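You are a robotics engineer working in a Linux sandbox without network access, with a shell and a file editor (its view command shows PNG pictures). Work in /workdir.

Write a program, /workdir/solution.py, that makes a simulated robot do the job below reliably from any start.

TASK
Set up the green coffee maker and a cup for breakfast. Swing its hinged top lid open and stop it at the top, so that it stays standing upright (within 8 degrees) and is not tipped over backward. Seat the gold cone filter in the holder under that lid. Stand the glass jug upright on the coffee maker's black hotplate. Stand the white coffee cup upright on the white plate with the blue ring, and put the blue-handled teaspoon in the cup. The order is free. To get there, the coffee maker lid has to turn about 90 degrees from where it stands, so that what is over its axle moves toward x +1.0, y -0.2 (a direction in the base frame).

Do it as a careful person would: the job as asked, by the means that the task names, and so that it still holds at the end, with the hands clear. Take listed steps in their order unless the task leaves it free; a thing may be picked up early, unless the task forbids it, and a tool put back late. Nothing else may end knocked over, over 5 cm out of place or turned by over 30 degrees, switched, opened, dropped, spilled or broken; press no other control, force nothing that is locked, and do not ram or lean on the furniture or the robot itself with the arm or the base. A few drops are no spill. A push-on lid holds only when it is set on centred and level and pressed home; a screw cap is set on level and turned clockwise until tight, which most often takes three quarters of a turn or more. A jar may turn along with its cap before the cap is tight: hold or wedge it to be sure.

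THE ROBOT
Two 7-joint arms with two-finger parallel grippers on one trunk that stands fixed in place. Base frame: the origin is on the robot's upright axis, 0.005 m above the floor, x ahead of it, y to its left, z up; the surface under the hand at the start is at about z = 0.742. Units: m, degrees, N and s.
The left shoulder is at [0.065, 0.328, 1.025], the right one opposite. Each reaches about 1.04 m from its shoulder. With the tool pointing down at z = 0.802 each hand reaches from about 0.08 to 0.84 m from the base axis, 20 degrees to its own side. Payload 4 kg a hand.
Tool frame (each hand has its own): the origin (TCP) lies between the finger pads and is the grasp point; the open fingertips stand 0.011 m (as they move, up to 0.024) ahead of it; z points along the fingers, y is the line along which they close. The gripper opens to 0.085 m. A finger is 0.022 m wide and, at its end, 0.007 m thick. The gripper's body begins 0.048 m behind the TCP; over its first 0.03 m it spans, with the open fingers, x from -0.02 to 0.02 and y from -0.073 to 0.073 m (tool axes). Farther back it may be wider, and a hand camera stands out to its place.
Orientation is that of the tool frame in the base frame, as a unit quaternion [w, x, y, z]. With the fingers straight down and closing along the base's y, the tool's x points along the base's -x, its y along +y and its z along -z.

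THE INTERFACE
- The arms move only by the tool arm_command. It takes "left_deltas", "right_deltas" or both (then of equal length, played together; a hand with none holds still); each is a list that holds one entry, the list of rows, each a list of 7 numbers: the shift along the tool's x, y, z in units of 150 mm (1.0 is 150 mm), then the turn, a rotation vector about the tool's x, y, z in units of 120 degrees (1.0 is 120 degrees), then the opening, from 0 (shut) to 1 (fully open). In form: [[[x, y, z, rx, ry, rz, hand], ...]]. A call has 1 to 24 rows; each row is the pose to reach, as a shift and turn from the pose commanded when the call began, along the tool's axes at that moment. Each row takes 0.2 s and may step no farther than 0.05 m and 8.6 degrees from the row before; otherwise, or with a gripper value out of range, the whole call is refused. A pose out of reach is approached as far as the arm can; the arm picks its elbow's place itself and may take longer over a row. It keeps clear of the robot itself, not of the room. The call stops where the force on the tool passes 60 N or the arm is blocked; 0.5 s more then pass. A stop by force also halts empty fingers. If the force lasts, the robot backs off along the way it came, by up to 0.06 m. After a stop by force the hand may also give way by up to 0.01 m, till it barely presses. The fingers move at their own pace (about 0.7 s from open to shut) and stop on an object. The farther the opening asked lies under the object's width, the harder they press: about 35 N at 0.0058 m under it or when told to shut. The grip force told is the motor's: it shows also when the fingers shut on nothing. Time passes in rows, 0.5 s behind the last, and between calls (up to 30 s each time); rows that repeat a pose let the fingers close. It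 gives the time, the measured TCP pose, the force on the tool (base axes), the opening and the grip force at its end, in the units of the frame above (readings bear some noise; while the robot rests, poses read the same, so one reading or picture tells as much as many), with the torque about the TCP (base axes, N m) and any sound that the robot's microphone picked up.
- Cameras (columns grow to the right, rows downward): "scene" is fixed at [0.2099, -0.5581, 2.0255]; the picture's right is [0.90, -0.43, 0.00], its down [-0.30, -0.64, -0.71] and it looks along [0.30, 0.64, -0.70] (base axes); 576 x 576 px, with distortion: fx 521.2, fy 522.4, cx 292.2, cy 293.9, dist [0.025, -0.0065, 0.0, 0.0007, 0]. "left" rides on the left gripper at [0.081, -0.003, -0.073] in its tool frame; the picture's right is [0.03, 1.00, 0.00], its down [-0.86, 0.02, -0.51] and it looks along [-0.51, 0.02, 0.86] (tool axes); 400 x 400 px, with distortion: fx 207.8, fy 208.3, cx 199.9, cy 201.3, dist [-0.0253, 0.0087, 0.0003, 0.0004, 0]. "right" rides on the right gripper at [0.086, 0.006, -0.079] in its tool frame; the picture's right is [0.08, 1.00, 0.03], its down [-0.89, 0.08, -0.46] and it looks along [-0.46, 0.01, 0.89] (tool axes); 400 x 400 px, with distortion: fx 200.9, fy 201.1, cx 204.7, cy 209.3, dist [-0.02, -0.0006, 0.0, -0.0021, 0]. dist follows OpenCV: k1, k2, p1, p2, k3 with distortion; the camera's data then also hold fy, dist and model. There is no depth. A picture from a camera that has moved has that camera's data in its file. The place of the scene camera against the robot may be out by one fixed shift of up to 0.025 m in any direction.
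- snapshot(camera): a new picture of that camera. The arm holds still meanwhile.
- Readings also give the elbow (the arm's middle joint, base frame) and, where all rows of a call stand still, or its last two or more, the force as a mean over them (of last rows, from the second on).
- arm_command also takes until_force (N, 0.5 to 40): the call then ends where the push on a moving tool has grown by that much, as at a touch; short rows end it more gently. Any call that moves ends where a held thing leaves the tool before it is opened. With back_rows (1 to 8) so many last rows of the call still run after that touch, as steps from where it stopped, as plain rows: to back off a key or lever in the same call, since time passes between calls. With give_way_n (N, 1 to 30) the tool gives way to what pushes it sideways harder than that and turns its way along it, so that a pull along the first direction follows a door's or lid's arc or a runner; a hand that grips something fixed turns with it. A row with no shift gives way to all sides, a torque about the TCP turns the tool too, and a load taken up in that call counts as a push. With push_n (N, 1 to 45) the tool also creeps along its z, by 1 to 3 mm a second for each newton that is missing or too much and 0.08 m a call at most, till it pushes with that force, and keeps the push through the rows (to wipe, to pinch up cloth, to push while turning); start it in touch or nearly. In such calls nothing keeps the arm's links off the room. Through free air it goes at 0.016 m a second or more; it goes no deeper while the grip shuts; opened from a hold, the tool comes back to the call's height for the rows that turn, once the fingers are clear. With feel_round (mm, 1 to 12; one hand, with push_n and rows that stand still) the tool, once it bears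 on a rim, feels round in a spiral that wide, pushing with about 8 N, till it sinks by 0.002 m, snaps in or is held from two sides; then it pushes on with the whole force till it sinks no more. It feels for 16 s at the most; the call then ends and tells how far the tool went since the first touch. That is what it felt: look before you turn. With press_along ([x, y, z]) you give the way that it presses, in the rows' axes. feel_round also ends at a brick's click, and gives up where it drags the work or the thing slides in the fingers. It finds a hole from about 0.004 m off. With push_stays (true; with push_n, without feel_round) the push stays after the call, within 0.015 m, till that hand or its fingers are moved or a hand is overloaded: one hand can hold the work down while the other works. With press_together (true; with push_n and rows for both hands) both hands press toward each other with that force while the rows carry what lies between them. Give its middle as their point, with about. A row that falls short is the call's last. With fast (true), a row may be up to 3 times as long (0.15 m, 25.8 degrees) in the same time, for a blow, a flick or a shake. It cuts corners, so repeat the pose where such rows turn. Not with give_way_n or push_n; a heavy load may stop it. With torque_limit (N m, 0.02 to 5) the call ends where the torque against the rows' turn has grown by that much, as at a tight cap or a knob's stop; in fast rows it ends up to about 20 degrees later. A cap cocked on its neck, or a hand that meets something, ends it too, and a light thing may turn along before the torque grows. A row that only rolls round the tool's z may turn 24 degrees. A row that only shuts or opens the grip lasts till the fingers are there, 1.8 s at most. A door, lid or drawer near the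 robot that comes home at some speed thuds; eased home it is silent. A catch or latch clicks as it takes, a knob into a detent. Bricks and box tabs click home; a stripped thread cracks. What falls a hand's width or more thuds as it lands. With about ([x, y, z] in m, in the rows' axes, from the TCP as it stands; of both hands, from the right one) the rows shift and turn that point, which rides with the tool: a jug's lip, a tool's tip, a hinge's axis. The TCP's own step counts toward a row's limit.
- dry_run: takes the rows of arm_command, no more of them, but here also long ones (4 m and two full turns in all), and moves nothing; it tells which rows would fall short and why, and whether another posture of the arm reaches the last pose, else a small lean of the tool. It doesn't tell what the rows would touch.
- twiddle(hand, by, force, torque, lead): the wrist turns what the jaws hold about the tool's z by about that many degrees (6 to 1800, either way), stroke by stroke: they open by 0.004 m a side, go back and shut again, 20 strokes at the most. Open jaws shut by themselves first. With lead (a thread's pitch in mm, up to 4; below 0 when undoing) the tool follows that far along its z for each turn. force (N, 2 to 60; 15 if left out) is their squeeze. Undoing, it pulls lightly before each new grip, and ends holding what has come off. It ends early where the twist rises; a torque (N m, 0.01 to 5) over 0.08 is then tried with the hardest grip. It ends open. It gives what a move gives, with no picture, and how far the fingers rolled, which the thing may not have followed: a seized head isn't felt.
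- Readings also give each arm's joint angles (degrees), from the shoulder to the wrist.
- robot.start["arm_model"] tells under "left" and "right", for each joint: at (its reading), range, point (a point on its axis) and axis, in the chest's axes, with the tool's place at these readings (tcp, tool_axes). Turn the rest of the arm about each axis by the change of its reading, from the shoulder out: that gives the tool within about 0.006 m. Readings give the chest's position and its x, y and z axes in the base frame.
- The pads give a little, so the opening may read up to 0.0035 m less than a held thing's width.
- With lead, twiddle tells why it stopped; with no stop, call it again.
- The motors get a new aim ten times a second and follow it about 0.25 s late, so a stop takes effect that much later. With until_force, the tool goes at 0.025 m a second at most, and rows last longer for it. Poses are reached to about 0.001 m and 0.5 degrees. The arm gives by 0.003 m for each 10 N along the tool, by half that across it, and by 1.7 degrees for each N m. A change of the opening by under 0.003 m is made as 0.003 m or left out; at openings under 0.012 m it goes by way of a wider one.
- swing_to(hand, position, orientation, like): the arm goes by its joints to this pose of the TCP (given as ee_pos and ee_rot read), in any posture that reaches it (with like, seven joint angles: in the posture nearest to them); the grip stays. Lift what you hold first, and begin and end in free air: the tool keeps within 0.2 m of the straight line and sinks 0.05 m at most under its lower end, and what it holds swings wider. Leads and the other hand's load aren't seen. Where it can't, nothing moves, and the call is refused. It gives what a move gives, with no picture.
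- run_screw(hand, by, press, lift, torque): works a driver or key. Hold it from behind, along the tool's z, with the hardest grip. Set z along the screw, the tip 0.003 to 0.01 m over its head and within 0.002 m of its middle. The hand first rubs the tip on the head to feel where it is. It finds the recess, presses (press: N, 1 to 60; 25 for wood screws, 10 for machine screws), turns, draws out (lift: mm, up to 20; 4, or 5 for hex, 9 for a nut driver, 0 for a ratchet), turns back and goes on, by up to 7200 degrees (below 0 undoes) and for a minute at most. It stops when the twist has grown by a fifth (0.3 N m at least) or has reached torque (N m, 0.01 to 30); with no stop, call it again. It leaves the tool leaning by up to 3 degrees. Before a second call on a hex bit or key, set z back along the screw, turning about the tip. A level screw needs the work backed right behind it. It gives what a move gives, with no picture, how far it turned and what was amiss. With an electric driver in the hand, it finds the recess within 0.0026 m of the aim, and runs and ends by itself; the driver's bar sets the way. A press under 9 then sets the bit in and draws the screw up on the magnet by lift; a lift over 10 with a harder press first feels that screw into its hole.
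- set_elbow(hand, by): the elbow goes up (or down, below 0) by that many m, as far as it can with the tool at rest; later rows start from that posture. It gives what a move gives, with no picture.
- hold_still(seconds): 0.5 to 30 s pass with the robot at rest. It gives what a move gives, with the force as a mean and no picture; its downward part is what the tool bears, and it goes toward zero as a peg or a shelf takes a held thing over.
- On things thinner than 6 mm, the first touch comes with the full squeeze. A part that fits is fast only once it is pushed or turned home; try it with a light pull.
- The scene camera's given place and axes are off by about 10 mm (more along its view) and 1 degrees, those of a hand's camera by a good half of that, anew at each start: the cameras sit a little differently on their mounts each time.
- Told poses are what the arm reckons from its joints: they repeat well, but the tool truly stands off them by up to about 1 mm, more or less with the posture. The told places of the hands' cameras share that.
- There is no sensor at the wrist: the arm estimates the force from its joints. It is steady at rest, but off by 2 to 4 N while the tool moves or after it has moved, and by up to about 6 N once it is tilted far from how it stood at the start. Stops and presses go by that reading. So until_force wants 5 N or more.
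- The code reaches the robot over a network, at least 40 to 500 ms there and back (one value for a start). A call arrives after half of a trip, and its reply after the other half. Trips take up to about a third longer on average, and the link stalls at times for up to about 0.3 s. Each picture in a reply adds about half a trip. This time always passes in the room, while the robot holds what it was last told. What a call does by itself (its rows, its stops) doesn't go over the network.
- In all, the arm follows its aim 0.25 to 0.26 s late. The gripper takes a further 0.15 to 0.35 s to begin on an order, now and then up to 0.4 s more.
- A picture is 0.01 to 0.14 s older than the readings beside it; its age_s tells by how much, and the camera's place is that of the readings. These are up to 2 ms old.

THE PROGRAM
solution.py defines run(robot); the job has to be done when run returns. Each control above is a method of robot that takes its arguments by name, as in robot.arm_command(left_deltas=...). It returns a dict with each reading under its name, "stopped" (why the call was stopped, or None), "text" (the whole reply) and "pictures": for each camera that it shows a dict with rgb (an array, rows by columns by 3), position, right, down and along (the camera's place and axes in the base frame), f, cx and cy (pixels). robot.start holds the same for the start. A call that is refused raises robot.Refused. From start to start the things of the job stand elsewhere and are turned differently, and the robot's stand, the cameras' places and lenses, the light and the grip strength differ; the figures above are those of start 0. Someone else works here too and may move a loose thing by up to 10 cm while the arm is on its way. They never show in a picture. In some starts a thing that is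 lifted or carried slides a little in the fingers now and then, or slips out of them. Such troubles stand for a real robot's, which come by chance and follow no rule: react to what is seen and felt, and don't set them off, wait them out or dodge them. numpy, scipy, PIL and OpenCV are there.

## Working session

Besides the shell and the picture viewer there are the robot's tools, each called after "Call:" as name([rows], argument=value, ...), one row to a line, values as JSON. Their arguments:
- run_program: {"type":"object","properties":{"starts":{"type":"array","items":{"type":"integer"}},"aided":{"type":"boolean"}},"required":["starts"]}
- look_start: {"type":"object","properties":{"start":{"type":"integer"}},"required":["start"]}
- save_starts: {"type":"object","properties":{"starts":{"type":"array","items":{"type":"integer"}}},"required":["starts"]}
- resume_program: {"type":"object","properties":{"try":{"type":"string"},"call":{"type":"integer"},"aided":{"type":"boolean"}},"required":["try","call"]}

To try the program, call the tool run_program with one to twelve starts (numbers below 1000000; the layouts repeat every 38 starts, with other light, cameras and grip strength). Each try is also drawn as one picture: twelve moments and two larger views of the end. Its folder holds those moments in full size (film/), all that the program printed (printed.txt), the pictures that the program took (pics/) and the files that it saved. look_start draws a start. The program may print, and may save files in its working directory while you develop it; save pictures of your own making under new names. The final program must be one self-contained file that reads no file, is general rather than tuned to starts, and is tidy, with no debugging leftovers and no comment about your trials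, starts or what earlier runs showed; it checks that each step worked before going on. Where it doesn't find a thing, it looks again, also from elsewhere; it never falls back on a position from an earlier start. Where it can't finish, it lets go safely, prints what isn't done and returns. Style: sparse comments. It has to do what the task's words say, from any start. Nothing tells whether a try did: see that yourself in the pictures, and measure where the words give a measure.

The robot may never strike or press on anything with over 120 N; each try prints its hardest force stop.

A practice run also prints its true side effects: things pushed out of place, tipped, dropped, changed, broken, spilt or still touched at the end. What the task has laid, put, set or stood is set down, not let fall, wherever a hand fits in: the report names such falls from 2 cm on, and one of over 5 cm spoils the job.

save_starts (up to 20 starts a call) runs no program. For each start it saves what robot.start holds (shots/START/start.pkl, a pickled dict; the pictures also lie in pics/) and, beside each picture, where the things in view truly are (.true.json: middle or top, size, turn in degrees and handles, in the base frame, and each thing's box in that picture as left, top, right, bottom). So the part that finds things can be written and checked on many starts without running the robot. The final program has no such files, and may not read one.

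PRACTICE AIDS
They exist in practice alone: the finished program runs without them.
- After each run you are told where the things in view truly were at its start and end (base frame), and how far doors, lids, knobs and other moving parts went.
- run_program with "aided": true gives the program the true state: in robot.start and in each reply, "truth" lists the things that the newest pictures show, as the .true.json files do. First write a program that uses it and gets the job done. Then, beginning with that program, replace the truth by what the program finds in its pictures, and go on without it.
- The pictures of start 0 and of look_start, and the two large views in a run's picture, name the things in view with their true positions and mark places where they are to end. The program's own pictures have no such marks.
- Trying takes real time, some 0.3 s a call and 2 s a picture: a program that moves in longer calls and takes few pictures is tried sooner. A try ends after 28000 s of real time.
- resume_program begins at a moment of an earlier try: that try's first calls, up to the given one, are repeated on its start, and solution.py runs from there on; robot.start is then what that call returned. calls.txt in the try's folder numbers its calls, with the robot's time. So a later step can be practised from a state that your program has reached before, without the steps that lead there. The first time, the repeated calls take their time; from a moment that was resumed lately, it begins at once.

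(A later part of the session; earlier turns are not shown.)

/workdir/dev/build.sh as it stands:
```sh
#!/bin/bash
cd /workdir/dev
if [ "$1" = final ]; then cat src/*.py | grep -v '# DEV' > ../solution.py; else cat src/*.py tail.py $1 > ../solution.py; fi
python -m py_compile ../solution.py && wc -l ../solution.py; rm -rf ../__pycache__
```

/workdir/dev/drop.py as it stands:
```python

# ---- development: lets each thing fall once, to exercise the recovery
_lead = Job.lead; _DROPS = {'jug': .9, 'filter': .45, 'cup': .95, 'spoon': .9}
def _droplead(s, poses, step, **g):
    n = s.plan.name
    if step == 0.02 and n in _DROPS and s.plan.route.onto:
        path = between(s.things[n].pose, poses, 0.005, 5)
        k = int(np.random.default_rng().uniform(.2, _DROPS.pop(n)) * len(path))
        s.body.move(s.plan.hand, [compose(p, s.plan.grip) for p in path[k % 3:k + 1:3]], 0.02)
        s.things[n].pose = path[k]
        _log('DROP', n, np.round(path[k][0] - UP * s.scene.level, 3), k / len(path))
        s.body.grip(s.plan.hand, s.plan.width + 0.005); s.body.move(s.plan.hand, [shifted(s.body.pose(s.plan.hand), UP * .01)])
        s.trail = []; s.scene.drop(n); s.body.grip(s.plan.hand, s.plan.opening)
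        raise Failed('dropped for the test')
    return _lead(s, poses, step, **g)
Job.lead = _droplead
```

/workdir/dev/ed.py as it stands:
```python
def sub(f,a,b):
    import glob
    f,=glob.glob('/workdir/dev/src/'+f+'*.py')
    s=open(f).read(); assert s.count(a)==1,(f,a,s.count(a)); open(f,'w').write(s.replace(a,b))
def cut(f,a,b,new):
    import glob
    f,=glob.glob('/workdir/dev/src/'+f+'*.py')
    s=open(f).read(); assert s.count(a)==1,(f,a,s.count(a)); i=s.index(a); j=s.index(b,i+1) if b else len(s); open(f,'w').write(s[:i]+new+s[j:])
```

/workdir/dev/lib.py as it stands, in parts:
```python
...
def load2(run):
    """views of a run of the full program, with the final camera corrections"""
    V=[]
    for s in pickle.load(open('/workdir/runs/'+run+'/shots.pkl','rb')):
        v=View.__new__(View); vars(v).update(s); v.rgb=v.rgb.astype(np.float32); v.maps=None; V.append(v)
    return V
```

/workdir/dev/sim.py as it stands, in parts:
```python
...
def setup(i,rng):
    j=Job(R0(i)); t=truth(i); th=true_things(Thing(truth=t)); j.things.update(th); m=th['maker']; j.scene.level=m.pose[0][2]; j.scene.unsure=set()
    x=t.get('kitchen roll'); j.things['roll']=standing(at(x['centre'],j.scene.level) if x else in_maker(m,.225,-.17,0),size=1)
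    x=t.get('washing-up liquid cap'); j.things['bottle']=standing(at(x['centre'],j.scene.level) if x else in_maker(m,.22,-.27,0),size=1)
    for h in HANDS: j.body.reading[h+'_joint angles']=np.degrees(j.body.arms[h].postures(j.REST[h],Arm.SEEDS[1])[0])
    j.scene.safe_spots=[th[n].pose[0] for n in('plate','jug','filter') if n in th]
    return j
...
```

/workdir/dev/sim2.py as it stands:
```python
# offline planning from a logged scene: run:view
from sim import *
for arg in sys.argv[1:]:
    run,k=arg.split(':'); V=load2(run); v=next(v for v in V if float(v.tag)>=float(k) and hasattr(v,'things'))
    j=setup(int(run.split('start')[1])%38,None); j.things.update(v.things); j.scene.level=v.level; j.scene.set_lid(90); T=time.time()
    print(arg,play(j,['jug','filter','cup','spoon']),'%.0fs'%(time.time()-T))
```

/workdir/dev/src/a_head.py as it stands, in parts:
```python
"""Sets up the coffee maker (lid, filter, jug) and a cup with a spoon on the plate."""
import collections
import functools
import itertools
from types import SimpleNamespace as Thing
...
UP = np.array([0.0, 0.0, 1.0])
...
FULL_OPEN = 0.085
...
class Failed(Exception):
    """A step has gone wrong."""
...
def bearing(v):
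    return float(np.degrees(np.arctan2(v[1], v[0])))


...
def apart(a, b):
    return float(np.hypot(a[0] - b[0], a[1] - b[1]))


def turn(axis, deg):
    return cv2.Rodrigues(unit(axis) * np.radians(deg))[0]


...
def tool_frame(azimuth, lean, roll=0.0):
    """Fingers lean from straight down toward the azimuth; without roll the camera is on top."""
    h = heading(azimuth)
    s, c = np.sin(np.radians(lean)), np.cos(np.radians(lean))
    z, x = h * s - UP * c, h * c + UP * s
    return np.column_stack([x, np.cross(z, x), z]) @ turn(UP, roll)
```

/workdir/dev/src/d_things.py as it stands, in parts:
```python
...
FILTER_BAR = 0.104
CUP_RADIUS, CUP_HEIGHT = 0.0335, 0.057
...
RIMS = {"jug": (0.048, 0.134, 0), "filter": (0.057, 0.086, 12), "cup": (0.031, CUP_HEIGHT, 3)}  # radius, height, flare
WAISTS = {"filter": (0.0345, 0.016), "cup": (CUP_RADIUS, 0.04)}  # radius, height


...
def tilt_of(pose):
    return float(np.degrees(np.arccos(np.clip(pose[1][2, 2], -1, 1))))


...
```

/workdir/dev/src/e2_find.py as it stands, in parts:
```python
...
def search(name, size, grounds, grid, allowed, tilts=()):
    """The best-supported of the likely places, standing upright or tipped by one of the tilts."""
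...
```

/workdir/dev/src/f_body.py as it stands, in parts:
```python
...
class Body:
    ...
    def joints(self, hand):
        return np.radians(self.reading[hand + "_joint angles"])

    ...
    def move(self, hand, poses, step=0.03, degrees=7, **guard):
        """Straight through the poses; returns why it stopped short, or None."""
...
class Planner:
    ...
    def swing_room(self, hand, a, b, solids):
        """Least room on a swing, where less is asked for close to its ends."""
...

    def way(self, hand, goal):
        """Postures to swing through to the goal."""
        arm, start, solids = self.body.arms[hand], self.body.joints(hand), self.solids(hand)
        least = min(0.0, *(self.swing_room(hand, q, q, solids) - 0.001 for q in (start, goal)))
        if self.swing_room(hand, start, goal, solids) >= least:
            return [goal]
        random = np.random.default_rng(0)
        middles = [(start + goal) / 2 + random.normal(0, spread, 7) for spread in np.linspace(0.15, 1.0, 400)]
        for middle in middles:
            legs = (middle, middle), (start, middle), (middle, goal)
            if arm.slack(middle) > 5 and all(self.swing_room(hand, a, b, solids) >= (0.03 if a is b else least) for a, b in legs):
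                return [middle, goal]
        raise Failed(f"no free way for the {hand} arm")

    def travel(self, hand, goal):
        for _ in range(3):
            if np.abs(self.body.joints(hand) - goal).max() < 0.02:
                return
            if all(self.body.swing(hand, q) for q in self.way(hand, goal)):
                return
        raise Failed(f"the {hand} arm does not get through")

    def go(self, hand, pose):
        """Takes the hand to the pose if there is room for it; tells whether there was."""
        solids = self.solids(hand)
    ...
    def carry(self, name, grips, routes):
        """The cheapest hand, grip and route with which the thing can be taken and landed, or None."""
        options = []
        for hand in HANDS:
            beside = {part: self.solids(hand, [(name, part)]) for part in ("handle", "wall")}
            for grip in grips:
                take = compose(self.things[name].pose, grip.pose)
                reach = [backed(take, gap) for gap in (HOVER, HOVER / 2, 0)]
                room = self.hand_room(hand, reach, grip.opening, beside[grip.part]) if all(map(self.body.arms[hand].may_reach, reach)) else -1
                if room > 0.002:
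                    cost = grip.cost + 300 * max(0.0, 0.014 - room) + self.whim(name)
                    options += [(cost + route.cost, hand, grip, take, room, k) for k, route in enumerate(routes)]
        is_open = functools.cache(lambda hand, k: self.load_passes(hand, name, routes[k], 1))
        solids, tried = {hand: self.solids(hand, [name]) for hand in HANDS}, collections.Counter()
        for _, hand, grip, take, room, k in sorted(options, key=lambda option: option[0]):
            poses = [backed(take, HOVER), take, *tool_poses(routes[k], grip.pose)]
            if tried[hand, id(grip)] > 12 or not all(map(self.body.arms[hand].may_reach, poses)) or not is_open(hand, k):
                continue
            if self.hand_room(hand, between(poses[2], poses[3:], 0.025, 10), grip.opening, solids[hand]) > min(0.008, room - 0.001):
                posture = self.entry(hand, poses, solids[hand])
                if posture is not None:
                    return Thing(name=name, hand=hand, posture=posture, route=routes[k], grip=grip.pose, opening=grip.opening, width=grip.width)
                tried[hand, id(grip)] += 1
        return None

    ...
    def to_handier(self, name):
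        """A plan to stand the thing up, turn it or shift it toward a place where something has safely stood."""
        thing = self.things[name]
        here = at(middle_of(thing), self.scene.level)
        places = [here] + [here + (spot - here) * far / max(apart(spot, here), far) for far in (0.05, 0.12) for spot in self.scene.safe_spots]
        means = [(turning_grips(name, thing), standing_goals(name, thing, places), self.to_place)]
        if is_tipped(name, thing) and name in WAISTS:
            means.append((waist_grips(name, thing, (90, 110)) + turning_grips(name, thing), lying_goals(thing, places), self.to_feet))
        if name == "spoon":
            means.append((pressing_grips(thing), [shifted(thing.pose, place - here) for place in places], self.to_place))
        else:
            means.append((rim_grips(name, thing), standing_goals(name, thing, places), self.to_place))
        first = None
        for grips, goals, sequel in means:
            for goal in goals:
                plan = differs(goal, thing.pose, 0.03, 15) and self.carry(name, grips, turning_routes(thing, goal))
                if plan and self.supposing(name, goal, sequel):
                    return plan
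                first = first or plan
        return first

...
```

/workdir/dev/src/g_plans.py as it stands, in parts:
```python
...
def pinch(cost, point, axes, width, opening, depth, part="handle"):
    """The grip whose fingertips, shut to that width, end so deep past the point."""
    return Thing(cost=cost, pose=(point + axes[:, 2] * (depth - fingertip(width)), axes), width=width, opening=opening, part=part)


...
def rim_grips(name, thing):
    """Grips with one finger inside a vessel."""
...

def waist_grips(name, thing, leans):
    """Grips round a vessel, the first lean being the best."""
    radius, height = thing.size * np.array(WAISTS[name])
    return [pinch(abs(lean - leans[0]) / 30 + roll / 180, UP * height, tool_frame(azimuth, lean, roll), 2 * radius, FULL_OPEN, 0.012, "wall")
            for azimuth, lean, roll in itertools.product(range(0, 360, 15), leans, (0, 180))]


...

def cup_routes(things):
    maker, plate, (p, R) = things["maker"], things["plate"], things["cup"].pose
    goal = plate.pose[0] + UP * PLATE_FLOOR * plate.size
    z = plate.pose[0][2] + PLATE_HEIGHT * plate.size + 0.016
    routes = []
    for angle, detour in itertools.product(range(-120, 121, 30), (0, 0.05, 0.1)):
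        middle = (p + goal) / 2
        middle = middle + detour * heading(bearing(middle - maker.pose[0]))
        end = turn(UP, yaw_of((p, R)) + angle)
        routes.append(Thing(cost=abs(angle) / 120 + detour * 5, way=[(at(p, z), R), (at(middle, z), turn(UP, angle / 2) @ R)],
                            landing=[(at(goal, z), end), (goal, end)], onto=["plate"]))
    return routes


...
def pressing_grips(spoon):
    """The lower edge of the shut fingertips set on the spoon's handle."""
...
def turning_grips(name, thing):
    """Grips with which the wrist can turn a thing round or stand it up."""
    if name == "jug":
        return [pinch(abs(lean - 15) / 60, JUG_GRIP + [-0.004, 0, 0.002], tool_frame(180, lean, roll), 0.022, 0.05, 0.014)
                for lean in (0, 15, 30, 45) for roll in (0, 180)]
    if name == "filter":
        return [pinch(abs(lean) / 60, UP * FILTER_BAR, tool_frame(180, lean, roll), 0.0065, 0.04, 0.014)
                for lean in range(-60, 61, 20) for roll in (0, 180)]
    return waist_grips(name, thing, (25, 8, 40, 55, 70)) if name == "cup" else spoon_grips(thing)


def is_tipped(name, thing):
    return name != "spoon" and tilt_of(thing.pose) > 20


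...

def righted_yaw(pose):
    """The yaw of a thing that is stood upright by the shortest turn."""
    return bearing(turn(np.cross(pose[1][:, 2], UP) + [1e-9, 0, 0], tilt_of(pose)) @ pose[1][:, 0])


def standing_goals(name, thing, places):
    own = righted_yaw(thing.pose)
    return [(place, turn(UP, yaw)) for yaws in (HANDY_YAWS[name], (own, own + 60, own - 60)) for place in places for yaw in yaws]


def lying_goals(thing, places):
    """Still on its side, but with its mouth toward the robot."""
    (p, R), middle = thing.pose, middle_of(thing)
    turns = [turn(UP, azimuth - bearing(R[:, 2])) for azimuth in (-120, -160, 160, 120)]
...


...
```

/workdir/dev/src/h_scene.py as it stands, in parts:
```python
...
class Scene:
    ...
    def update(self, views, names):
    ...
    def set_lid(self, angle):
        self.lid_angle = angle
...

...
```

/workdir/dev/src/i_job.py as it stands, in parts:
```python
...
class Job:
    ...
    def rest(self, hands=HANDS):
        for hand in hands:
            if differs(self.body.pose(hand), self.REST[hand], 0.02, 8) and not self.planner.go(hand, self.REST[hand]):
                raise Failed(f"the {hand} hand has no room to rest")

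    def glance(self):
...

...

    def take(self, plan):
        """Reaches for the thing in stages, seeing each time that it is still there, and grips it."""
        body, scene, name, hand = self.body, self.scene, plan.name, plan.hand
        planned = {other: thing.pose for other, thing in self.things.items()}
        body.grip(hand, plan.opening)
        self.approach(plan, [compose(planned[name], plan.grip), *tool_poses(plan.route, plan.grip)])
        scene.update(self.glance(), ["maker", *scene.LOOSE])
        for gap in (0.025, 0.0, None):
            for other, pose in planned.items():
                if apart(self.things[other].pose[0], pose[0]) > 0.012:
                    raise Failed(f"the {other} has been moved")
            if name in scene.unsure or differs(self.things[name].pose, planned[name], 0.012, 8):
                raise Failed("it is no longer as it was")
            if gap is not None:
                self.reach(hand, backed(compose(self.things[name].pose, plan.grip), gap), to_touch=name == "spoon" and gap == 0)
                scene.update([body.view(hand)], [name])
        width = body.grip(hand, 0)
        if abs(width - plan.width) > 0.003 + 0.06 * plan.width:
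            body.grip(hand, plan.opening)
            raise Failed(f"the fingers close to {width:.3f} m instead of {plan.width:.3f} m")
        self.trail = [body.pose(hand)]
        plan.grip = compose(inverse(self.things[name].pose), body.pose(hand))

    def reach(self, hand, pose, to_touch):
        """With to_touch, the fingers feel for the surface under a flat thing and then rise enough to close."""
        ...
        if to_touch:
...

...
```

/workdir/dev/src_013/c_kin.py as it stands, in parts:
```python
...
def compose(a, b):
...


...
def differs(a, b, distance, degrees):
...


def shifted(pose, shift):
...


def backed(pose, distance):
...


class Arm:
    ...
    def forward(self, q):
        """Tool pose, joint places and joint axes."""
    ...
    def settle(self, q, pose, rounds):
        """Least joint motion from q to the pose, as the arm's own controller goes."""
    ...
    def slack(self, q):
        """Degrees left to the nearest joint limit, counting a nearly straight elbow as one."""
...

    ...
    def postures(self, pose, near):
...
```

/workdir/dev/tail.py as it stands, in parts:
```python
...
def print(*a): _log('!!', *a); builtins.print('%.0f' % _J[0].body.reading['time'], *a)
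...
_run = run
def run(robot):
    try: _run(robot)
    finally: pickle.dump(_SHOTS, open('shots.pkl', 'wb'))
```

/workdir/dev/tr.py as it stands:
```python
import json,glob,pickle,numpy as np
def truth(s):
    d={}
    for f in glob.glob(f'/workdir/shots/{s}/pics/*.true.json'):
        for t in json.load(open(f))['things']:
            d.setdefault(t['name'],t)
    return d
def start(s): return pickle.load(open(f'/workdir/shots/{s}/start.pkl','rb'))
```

View /workdir/dev/a.png

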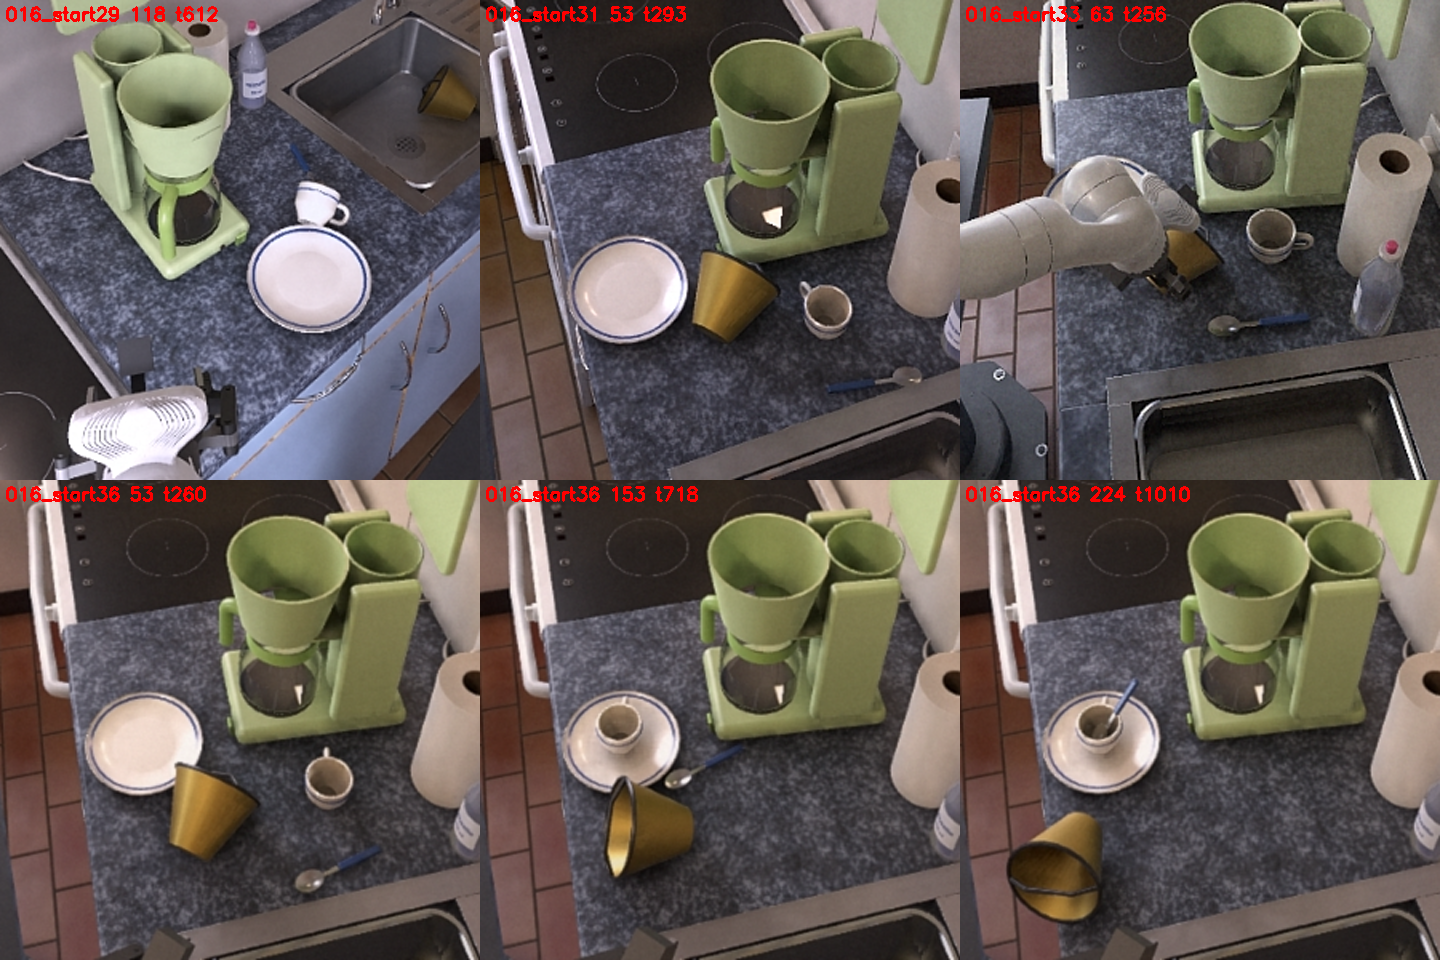

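```bash
cd /workdir/dev && python - <<'E'
from ed import *
cut('g','def waist_grips','def cup_routes','''def waist_grips(cup, leans):
    """Grips round the cup, the first lean being the best."""
    r = CUP_RADIUS * cup.size
    return [pinch(abs(lean - leans[0]) / 30 + roll / 180, UP * 1.2 * r, tool_frame(azimuth, lean, roll), 2 * r, FULL_OPEN, 0.012, "wall")
            for azimuth, lean, roll in itertools.product(range(0, 360, 15), leans, (0, 180))]


def cup_grips(cup):
    return waist_grips(cup, (25, 8, 40, 55)) + rim_grips("cup", cup)


''')
sub('d','''WAISTS = {"filter": (0.0345, 0.016), "cup": (CUP_RADIUS, 0.04)}  # radius, height
''','')
sub('g','waist_grips(name, thing, (25, 8, 40, 55, 70))','waist_grips(thing, (25, 8, 40, 55, 70, 90))')
sub('g','''        return [pinch(abs(lean) / 60, UP * FILTER_BAR, tool_frame(180, lean, roll), 0.0065, 0.04, 0.014)
                for lean in range(-60, 61, 20) for roll in (0, 180)]''','''        return [pinch(abs(lean) / 60 + abs(side) / 15, UP * FILTER_BAR, turn([1, 0, 0], side) @ tool_frame(180, lean, roll), 0.0065, 0.03, 0.014)
                for lean, side, roll in itertools.product(range(-60, 61, 20), (0, -15, 15), (0, 180))]''')
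sub('f','''        if is_tipped(name, thing) and name in WAISTS:
            means.append((waist_grips(name, thing, (90, 110)) + turning_grips(name, thing), lying_goals(thing, places), self.to_feet))
        if name == "spoon":
            means.append((pressing_grips(thing), [shifted(thing.pose, place - here) for place in places], self.to_place))
        else:
            means.append((rim_grips(name, thing), standing_goals(name, thing, places), self.to_place))
''','''        if name == "spoon":
            means.append((pressing_grips(thing), [shifted(thing.pose, place - here) for place in places], self.to_place))
        else:
            means.append((rim_grips(name, thing), standing_goals(name, thing, places), self.to_place))
        if is_tipped(name, thing):
            means.append((turning_grips(name, thing) + rim_grips(name, thing), lying_goals(thing, places), self.to_feet))
''')
cut('f','    def way(self','    def travel','''    def way(self, hand, goal):
        """Postures to swing through to the goal: directly, lifted clear at both ends, or by a detour."""
        arm, start, solids = self.body.arms[hand], self.body.joints(hand), self.solids(hand)
        least = min(0.0, *(self.swing_room(hand, q, q, solids) - 0.001 for q in (start, goal)))

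        def is_free(*postures):
            return all(self.swing_room(hand, a, b, solids) >= least for a, b in zip(postures, postures[1:]))

        def lifted(q):
            pose = arm.forward(q)[0]
            near = [arm.settle(q, shifted(backed(pose, back), UP * up), 20) for back in (0, 0.06, 0.12) for up in (0.02, 0.08, 0.15)]
            near = [other for other in near if other is not None and arm.slack(other) > 3 and is_free(q, other)]
            return max(near, key=lambda other: min(self.swing_room(hand, other, other, solids), 0.06), default=q)

        if is_free(start, goal):
            return [goal]
        first, last, random = lifted(start), lifted(goal), np.random.default_rng(0)
        for spread in np.linspace(0, 1, 400):
            middle = (first + last) / 2 + random.normal(0, spread ** 0.7, 7)
            if arm.slack(middle) > 5 and self.swing_room(hand, middle, middle, solids) > 0.03 and is_free(first, middle, last):
                return [first] * (not is_free(start, middle)) + [middle] + [last] * (not is_free(middle, goal)) + [goal]
        raise Failed(f"no free way for the {hand} arm")

''')
sub('g','''def righted_yaw(pose):
    """The yaw of a thing that is stood upright by the shortest turn."""
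    return bearing(turn(np.cross(pose[1][:, 2], UP) + [1e-9, 0, 0], tilt_of(pose)) @ pose[1][:, 0])
''','''def aligned(R, axis):
    """The axes brought by the shortest turn to have their z along the given axis."""
    return turn(np.cross(R[:, 2], axis) + [1e-9, 0, 0], np.degrees(np.arccos(np.clip(R[:, 2] @ axis, -1, 1)))) @ R


def righted_yaw(pose):
    return bearing(aligned(pose[1], UP)[:, 0])
''')
sub('f','''route=routes[k], grip=grip.pose, opening=grip.opening, width=grip.width)''','''route=routes[k],
                                 grip=grip.pose, part=grip.part, opening=grip.opening, width=grip.width)''')
cut('i','''        scene.update(self.glance(), ["maker", *scene.LOOSE])
        for gap in''','        width = body.grip(hand, 0)','''        for gap in (0.025, 0.0):
            self.confirm(planned)
            self.reach(hand, backed(compose(self.things[name].pose, plan.grip), gap), to_touch=name == "spoon" and gap == 0)
        self.confirm(planned)
''')
sub('i','body, scene, name, hand = self.body, self.scene, plan.name, plan.hand','body, name, hand = self.body, plan.name, plan.hand')
sub('i','''    def take(self, plan):''','''    def confirm(self, planned):
        """Looks whether everything is still where it was when the plan was made."""
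        scene, name = self.scene, self.plan.name
        scene.update(self.glance(), ["maker", *scene.LOOSE])
        for other, pose in planned.items():
            if apart(self.things[other].pose[0], pose[0]) > 0.012:
                raise Failed(f"the {other} has been moved")
        thing = self.things[name]
        if self.plan.part == "wall":
            thing.pose = thing.pose[0], aligned(planned[name][1], thing.pose[1][:, 2])
        if name in scene.unsure or differs(thing.pose, planned[name], 0.012, 8):
            raise Failed("it is no longer as it was")

    def take(self, plan):''')
E
cat > t13.py <<'E'
from sim import *
def scene(run,k):
    V=load2(run); v=[v for v in V if float(v.tag)<=float(k) and hasattr(v,'things')][-1]
    j=setup(int(run.split('start')[1])%38,None); j.things.update(v.things); j.scene.level=v.level; j.scene.set_lid(90); return j
for run,k,h,g in (('014_start24',301,'left',[59,43,18,76,36,37,-74]),('016_start31',699,'left',[64,2,18,120,-35,18,43])):
    j=scene(run,k); j.body.reading[h+'_grip_width']=0.0 if '24' in run else .04
    for q in j.body.arms[h].postures(j.REST[h],Arm.SEEDS[1]):
        j.body.reading[h+'_joint angles']=np.degrees(q); T=time.time(); G=np.radians(g)
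        try: w=len(j.planner.way(h,G))
        except Failed: w='none'
        print(run,np.degrees(q).round(),w,'room %.3f'%j.planner.swing_room(h,G,G,j.planner.solids(h)),'%.1fs'%(time.time()-T))
E
export OMP_NUM_THREADS=1 OPENBLAS_NUM_THREADS=1; python t13.py & python sim2.py 015_start15:219 015_start19:251 015_start23:243 015_start26:217 016_start31:293 016_start33:244 016_start36:260 016_start36:718 016_start36:1009 016_start29:612 > o.txt; wait; cat o.txt
```

```text
014_start24 [ 44. -53.  30. 109.   6.  67.  22.] none room 0.036 2.4s
014_start24 [ 16. -40.  36. 109. -22.  71.  57.] 2 room 0.036 1.1s
014_start24 [-45. -22.  20. 109. -48.  98.  94.] none room 0.036 2.5s
014_start24 [-19. -27.  31. 109. 139. -87. -98.] 2 room 0.036 0.4s
014_start24 [-145.   47. -142.  107.   -5.   67.   39.] 2 room 0.036 2.2s
016_start31 [ 44. -53.  30. 109.   6.  67.  22.] 1 room 0.043 0.0s
016_start31 [ 16. -40.  36. 109. -22.  71.  57.] 1 room 0.043 0.0s
016_start31 [-45. -22.  20. 109. -48.  98.  94.] 1 room 0.043 0.0s
016_start31 [-19. -27.  31. 109. 139. -87. -98.] 3 room 0.043 0.1s
016_start31 [-145.   47. -142.  107.   -5.   67.   39.] 2 room 0.043 0.1s
015_start15:219 (True, ['Friml-85/70', 'Fl-60/44', 'Cwr49/25', 'Sr12/19']) 2s
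015_start19:251 (False, ['NO-filter', 'Cwr31/7', 'Crimr-50/5', 'NO-cup', 'NO-filter', 'NO-cup']) 35s
015_start23:243 (False, ['Jl-57/48', 'Jl-65/68', 'NO-filter', 'Crimr40/5', 'Cwl29/7', 'NO-spoon', 'NO-filter', 'NO-spoon']) 21s
015_start26:217 (True, ['Fr82/77', 'Fl-60/44', 'Cwl19/25', 'Sr-3/11']) 1s
016_start31:293 (True, ['Friml-72/68', 'Fr59/44', 'Cwl-26/25', 'Sr-8/19']) 2s
016_start33:244 (True, ['Friml-80/87', 'Fr59/44', 'Cwl7/25', 'Sr0/0']) 1s
016_start36:260 (True, ['Friml-84/74', 'Fl-89/44', 'Cwl25/25', 'Sr-172/10']) 4s
016_start36:718 (True, ['Fr-44/37', 'Fr59/44', 'slide', 'Sl12/45', 'Sr0/0']) 3s
016_start36:1009 (True, ['Fr118/67', 'Fl-60/44']) 0s
016_start29:612 (True, ['Fl-16/44', 'Criml1/76', 'Cwl-105/25', 'Sr155/10']) 5s
```

```bash
cd /workdir/dev && python - <<'E'
from ed import *
cut('f','    def way(self','    def travel','''    def way(self, hand, goal):
        """Postures to swing through to the goal, found by growing random paths from both ends."""
        arm, start, solids = self.body.arms[hand], self.body.joints(hand), self.solids(hand)
        least = min(0.0, *(self.swing_room(hand, q, q, solids) - 0.001 for q in (start, goal)))

        def is_free(a, b):
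            return self.swing_room(hand, a, b, solids) >= (least if any(q is start or q is goal for q in (a, b)) else 0)

        def shortened(path):
            k = next((k for k in range(len(path) - 1, 1, -1) if is_free(path[0], path[k])), 1)
            return [path[k], *shortened(path[k:])] if len(path) > 1 else []

        if is_free(start, goal):
            return [goal]
        paths, others = [[start]], [[goal]]
        for spread in np.linspace(0.15, 0.6, 1500):
            paths, others = others, paths
            path = paths[self.random.integers(len(paths))]
            q = path[-1] + (others[0][0] - path[-1]) * self.random.uniform(0, 0.6) + self.random.normal(0, spread, 7)
            if arm.slack(q) > 5 and self.swing_room(hand, q, q, solids) > 0.025 and is_free(path[-1], q):
                paths.append([*path, q])
                other = min(others, key=lambda other: np.linalg.norm(other[-1] - q))
                if is_free(q, other[-1]):
                    return shortened([*path, q, *other[::-1]][::1 if path[0] is start else -1])
        raise Failed(f"no free way for the {hand} arm")

''')
E
python t13.py
```

```text
014_start24 [ 44. -53.  30. 109.   6.  67.  22.] 4 room 0.036 0.3s
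014_start24 [ 16. -40.  36. 109. -22.  71.  57.] 2 room 0.036 0.1s
014_start24 [-45. -22.  20. 109. -48.  98.  94.] 3 room 0.036 0.4s
014_start24 [-19. -27.  31. 109. 139. -87. -98.] 2 room 0.036 0.3s
014_start24 [-145.   47. -142.  107.   -5.   67.   39.] 3 room 0.036 0.6s
016_start31 [ 44. -53.  30. 109.   6.  67.  22.] 1 room 0.043 0.0s
016_start31 [ 16. -40.  36. 109. -22.  71.  57.] 1 room 0.043 0.0s
016_start31 [-45. -22.  20. 109. -48.  98.  94.] 1 room 0.043 0.0s
016_start31 [-19. -27.  31. 109. 139. -87. -98.] 2 room 0.043 0.1s
016_start31 [-145.   47. -142.  107.   -5.   67.   39.] 2 room 0.043 0.1s
```

```bash
cd /workdir/runs && grep -c swing_to 01[3456]*/calls.txt | awk -F: '{s+=$2} END{print s}'; grep " swing\|REFUSED" 01[3456]*/log.txt | sed 's/  */ /g; s/.log.txt//' | cut -c1-130 | awk '{print}' > /tmp/sw.txt; wc -l /tmp/sw.txt; python - <<'E'
import re
for l in open('/tmp/sw.txt'):
    m=re.search(r'\[(.*?)\]',l); d=max(abs(float(x)) for x in m[1].split())
    if d>35 or 'False' in l: print(l.strip())
E
grep "see" 016_start36/log.txt | awk '{print $1,$4,$5,$6}' | grep mak | awk '{printf "%s:%s ",$1,$4}'; head -5 016_start36/calls.txt | cut -c1-300
```

```text
2199
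18 /tmp/sw.txt
013_start27: 345.8 swing l True [ -37. 12. 18. 1. 146. 150. -136.] None
015_start17: 810.9 !! REFUSED [ 51. -15. 34. 129. 8. -22. 5.] [ 42. 5. 24. 128. 10. -53. -9.]
015_start17:1080.7 !! REFUSED [ 82. -28. 63. 121. -3. 7. 30.] [106. -48. 68. 134. 6. -31. 38.]
015_start17:1173.0 swing r True [ -9. 21. 13. 0. 40. -9. -56.] None
015_start26: 384.2 swing r True [ 6. -79. 139. 0. -93. 34. 113.] None
12.1:e2 52.4:e1 74.1:e1 91.1:e1 103.5:e1 109.5:e1 130.0:e1 136.1:e1 150.1:e1 171.6:e1 228.2:e1 238.6:e1 260.0:e1 276.3:e1 298.3:e1 310.9:e1 332.6:e1 345.8:e1 364.7:e1 380.1:e1 405.3:e6 405.3:e6 430.8:e6 447.1:e6 462.1:e6 473.1:e6 495.1:e6 508.1:e6 537.3:e6 547.9:e6 567.0:e6 594.3:e6 608.7:e6 635.6:e6 646.6:e6 661.8:e6 676.0:e6 687.9:e6 718.2:e6 718.2:e6 734.6:e6 749.5:e6 768.2:e6 779.3:e6 794.7:e6 811.5:e6 822.5:e6 842.2:e6 854.9:e6 874.5:e6 884.4:e6 899.1:e6 913.6:e6 931.3:e6 958.4:e6 970.7:e6 987.5:e6 1009.6:e6 1 3.0 s swing_to
2 6.1 s swing_to
3 9.1 s swing_to
4 12.1 s swing_to
5 12.4 s snapshot
```

```bash
cd /workdir/runs && cat /tmp/sw.txt; grep -B5 -A2 " 345.8  swing" 013_start27/log.txt | cut -c1-150; grep -B3 -A2 " 384.2  swing" 015_start26/log.txt | cut -c1-150; awk '$2>335 && $2<350' 013_start27/calls.txt | grep -v snap;  awk '$2>370 && $2<386' 015_start26/calls.txt | grep -v snap
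```

```text
013_start10: 262.2 swing l True [-21. 7. 10. 0. -19. -10. 24.] None
013_start12: 46.4 swing r True [-18. 8. 9. 0. -19. -8. 22.] None
013_start12: 228.2 swing l True [-21. 7. 10. 0. -19. -10. 25.] None
013_start13: 47.1 swing r True [-15. 7. 8. 0. -16. -7. 19.] None
013_start20: 198.9 swing l True [-21. 7. 10. 0. -19. -10. 24.] None
013_start20: 285.9 swing l True [-21. 7. 11. 0. -20. -10. 25.] None
013_start27: 345.8 swing l True [ -37. 12. 18. 1. 146. 150. -136.] None
014_start66: 359.8 swing l True [ -8. 11. 13. 0. -14. -10. 19.] None
015_start15: 42.7 swing r True [-14. 7. 8. 0. -16. -6. 19.] None
015_start17: 810.9 !! REFUSED [ 51. -15. 34. 129. 8. -22. 5.] [ 42. 5. 24. 128. 10. -53. -9.]
015_start17:1080.7 !! REFUSED [ 82. -28. 63. 121. -3. 7. 30.] [106. -48. 68. 134. 6. -31. 38.]
015_start17:1173.0 swing r True [ -9. 21. 13. 0. 40. -9. -56.] None
015_start17:1181.3 swing r True [-20. 9. 11. 0. -21. -10. 25.] None
015_start22: 516.1 swing l True [-31. 7. 17. 1. -23. -22. 32.] None
015_start23: 379.2 swing l True [-21. 7. 10. 0. -19. -10. 24.] None
015_start26: 384.2 swing r True [ 6. -79. 139. 0. -93. 34. 113.] None
016_start29: 52.5 swing r True [-14. 7. 7. 0. -15. -6. 18.] None
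016_start36: 52.4 swing r True [-18. 8. 10. 0. -19. -9. 23.] None
 322.3  move l [0.3967, 0.058, 0.972] off 0.7 F [0.3, -0.3, -2.1] w 0.0662   
 325.1  move l [0.3964, 0.0578, 0.9437] off 0.8 F [-0.3, 1.3, -1.0] w 0.0662 6  
 326.5  move l [0.3957, 0.0579, 0.9436] off 5.4 F [0.0, 1.2, -0.3] w 0.0662 6  the force on the tool changed by as muc 
 328.5  grip l 0.085 0.0853 
 330.2  move l [0.3487, 0.0328, 0.9812] off 0.5 F [1.5, 1.1, -1.0] w 0.0853   
 345.8  swing l True [ -37.   12.   18.    1.  146.  150. -136.] None
 345.8    TRUE coffee cup [0.402, 0.075, 0.927] 89.0 0 0.9
 345.8 see 65-67 mak 0.64 e2 pla 0.85 e1 jug 0.66 e2 fil 0.53 e2 cup 0.48 e3 spo 0.77 e2 1.3s
 371.5  grip r 0.028 0.0281 
 371.5 !! filter: the fingers close to 0.006 m instead of 0.011 m
 373.2  move r [0.5835, -0.2929, 1.0247] off 0.3 F [-0.8, -0.4, -1.3] w 0.0281   
 384.2  swing r True [  6. -79. 139.   0. -93.  34. 113.] None
 384.2    TRUE coffee filter [0.571, -0.216, 0.94] 79.0 67 0.839
 384.2 see 90-92 mak 0.55 e2 pla 0.87 e1 jug 0.63 e3 fil 0.61 e1 t69 cup 0.41 e9 spo 0.80 e2 1.4s
176 336.8 s swing_to
177 345.8 s swing_to
220 371.5 s arm_command
221 373.2 s arm_command
222 376.1 s swing_to
223 384.2 s swing_to
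```

```bash
cd /workdir/dev && python - <<'E'
s=open('tail.py').read()
s=s.replace('''def run(robot):
    try: _run(robot)
    finally: pickle.dump(_SHOTS, open('shots.pkl', 'wb'))''','''_SW = []
class _Spy:
    def __init__(s, r): s._r = r
    def __getattr__(s, k): return getattr(s._r, k)
    def swing_to(s, **k):
        before = _J[0].body.reading; keep = lambda r: {a: b for a, b in r.items() if a not in ('pictures', 'truth', 'arm_model')}
        try: r = s._r.swing_to(**k)
        except Exception as e: _SW.append((keep(before), k, str(e))); raise
        _SW.append((keep(before), k, keep(r))); return r
def run(robot):
    try: _run(_Spy(robot))
    finally: pickle.dump(_SHOTS, open('shots.pkl', 'wb')); pickle.dump(_SW, open('swings.pkl', 'wb'))''')
open('tail.py','w').write(s)
from ed import *
sub('i','''            if differs(self.body.pose(hand), self.REST[hand], 0.02, 8) and not self.planner.go(hand, self.REST[hand]):
                raise Failed(f"the {hand} hand has no room to rest")
''','''            for _ in range(3):
                with contextlib.suppress(Failed):
                    if not differs(self.body.pose(hand), self.REST[hand], 0.02, 8) or self.planner.go(hand, self.REST[hand]):
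                        break
                self.body.move(hand, [shifted(backed(self.body.pose(hand), 0.04), 0.04 * UP)], 0.01, until_force=8)
''')
sub('a','import collections\n','import collections\nimport contextlib\n')
s=open('drop.py').read().replace("{'jug': .9, 'filter': .45, 'cup': .95, 'spoon': .9}","{'filter': .36, 'cup': .7, 'spoon': .95}").replace("uniform(.2, _DROPS.pop(n))","uniform(.6 if n == 'spoon' else .22, _DROPS.pop(n))")
open('drop.py','w').write(s)
E
./build.sh drop.py
```

```text
1705 ../solution.py
```

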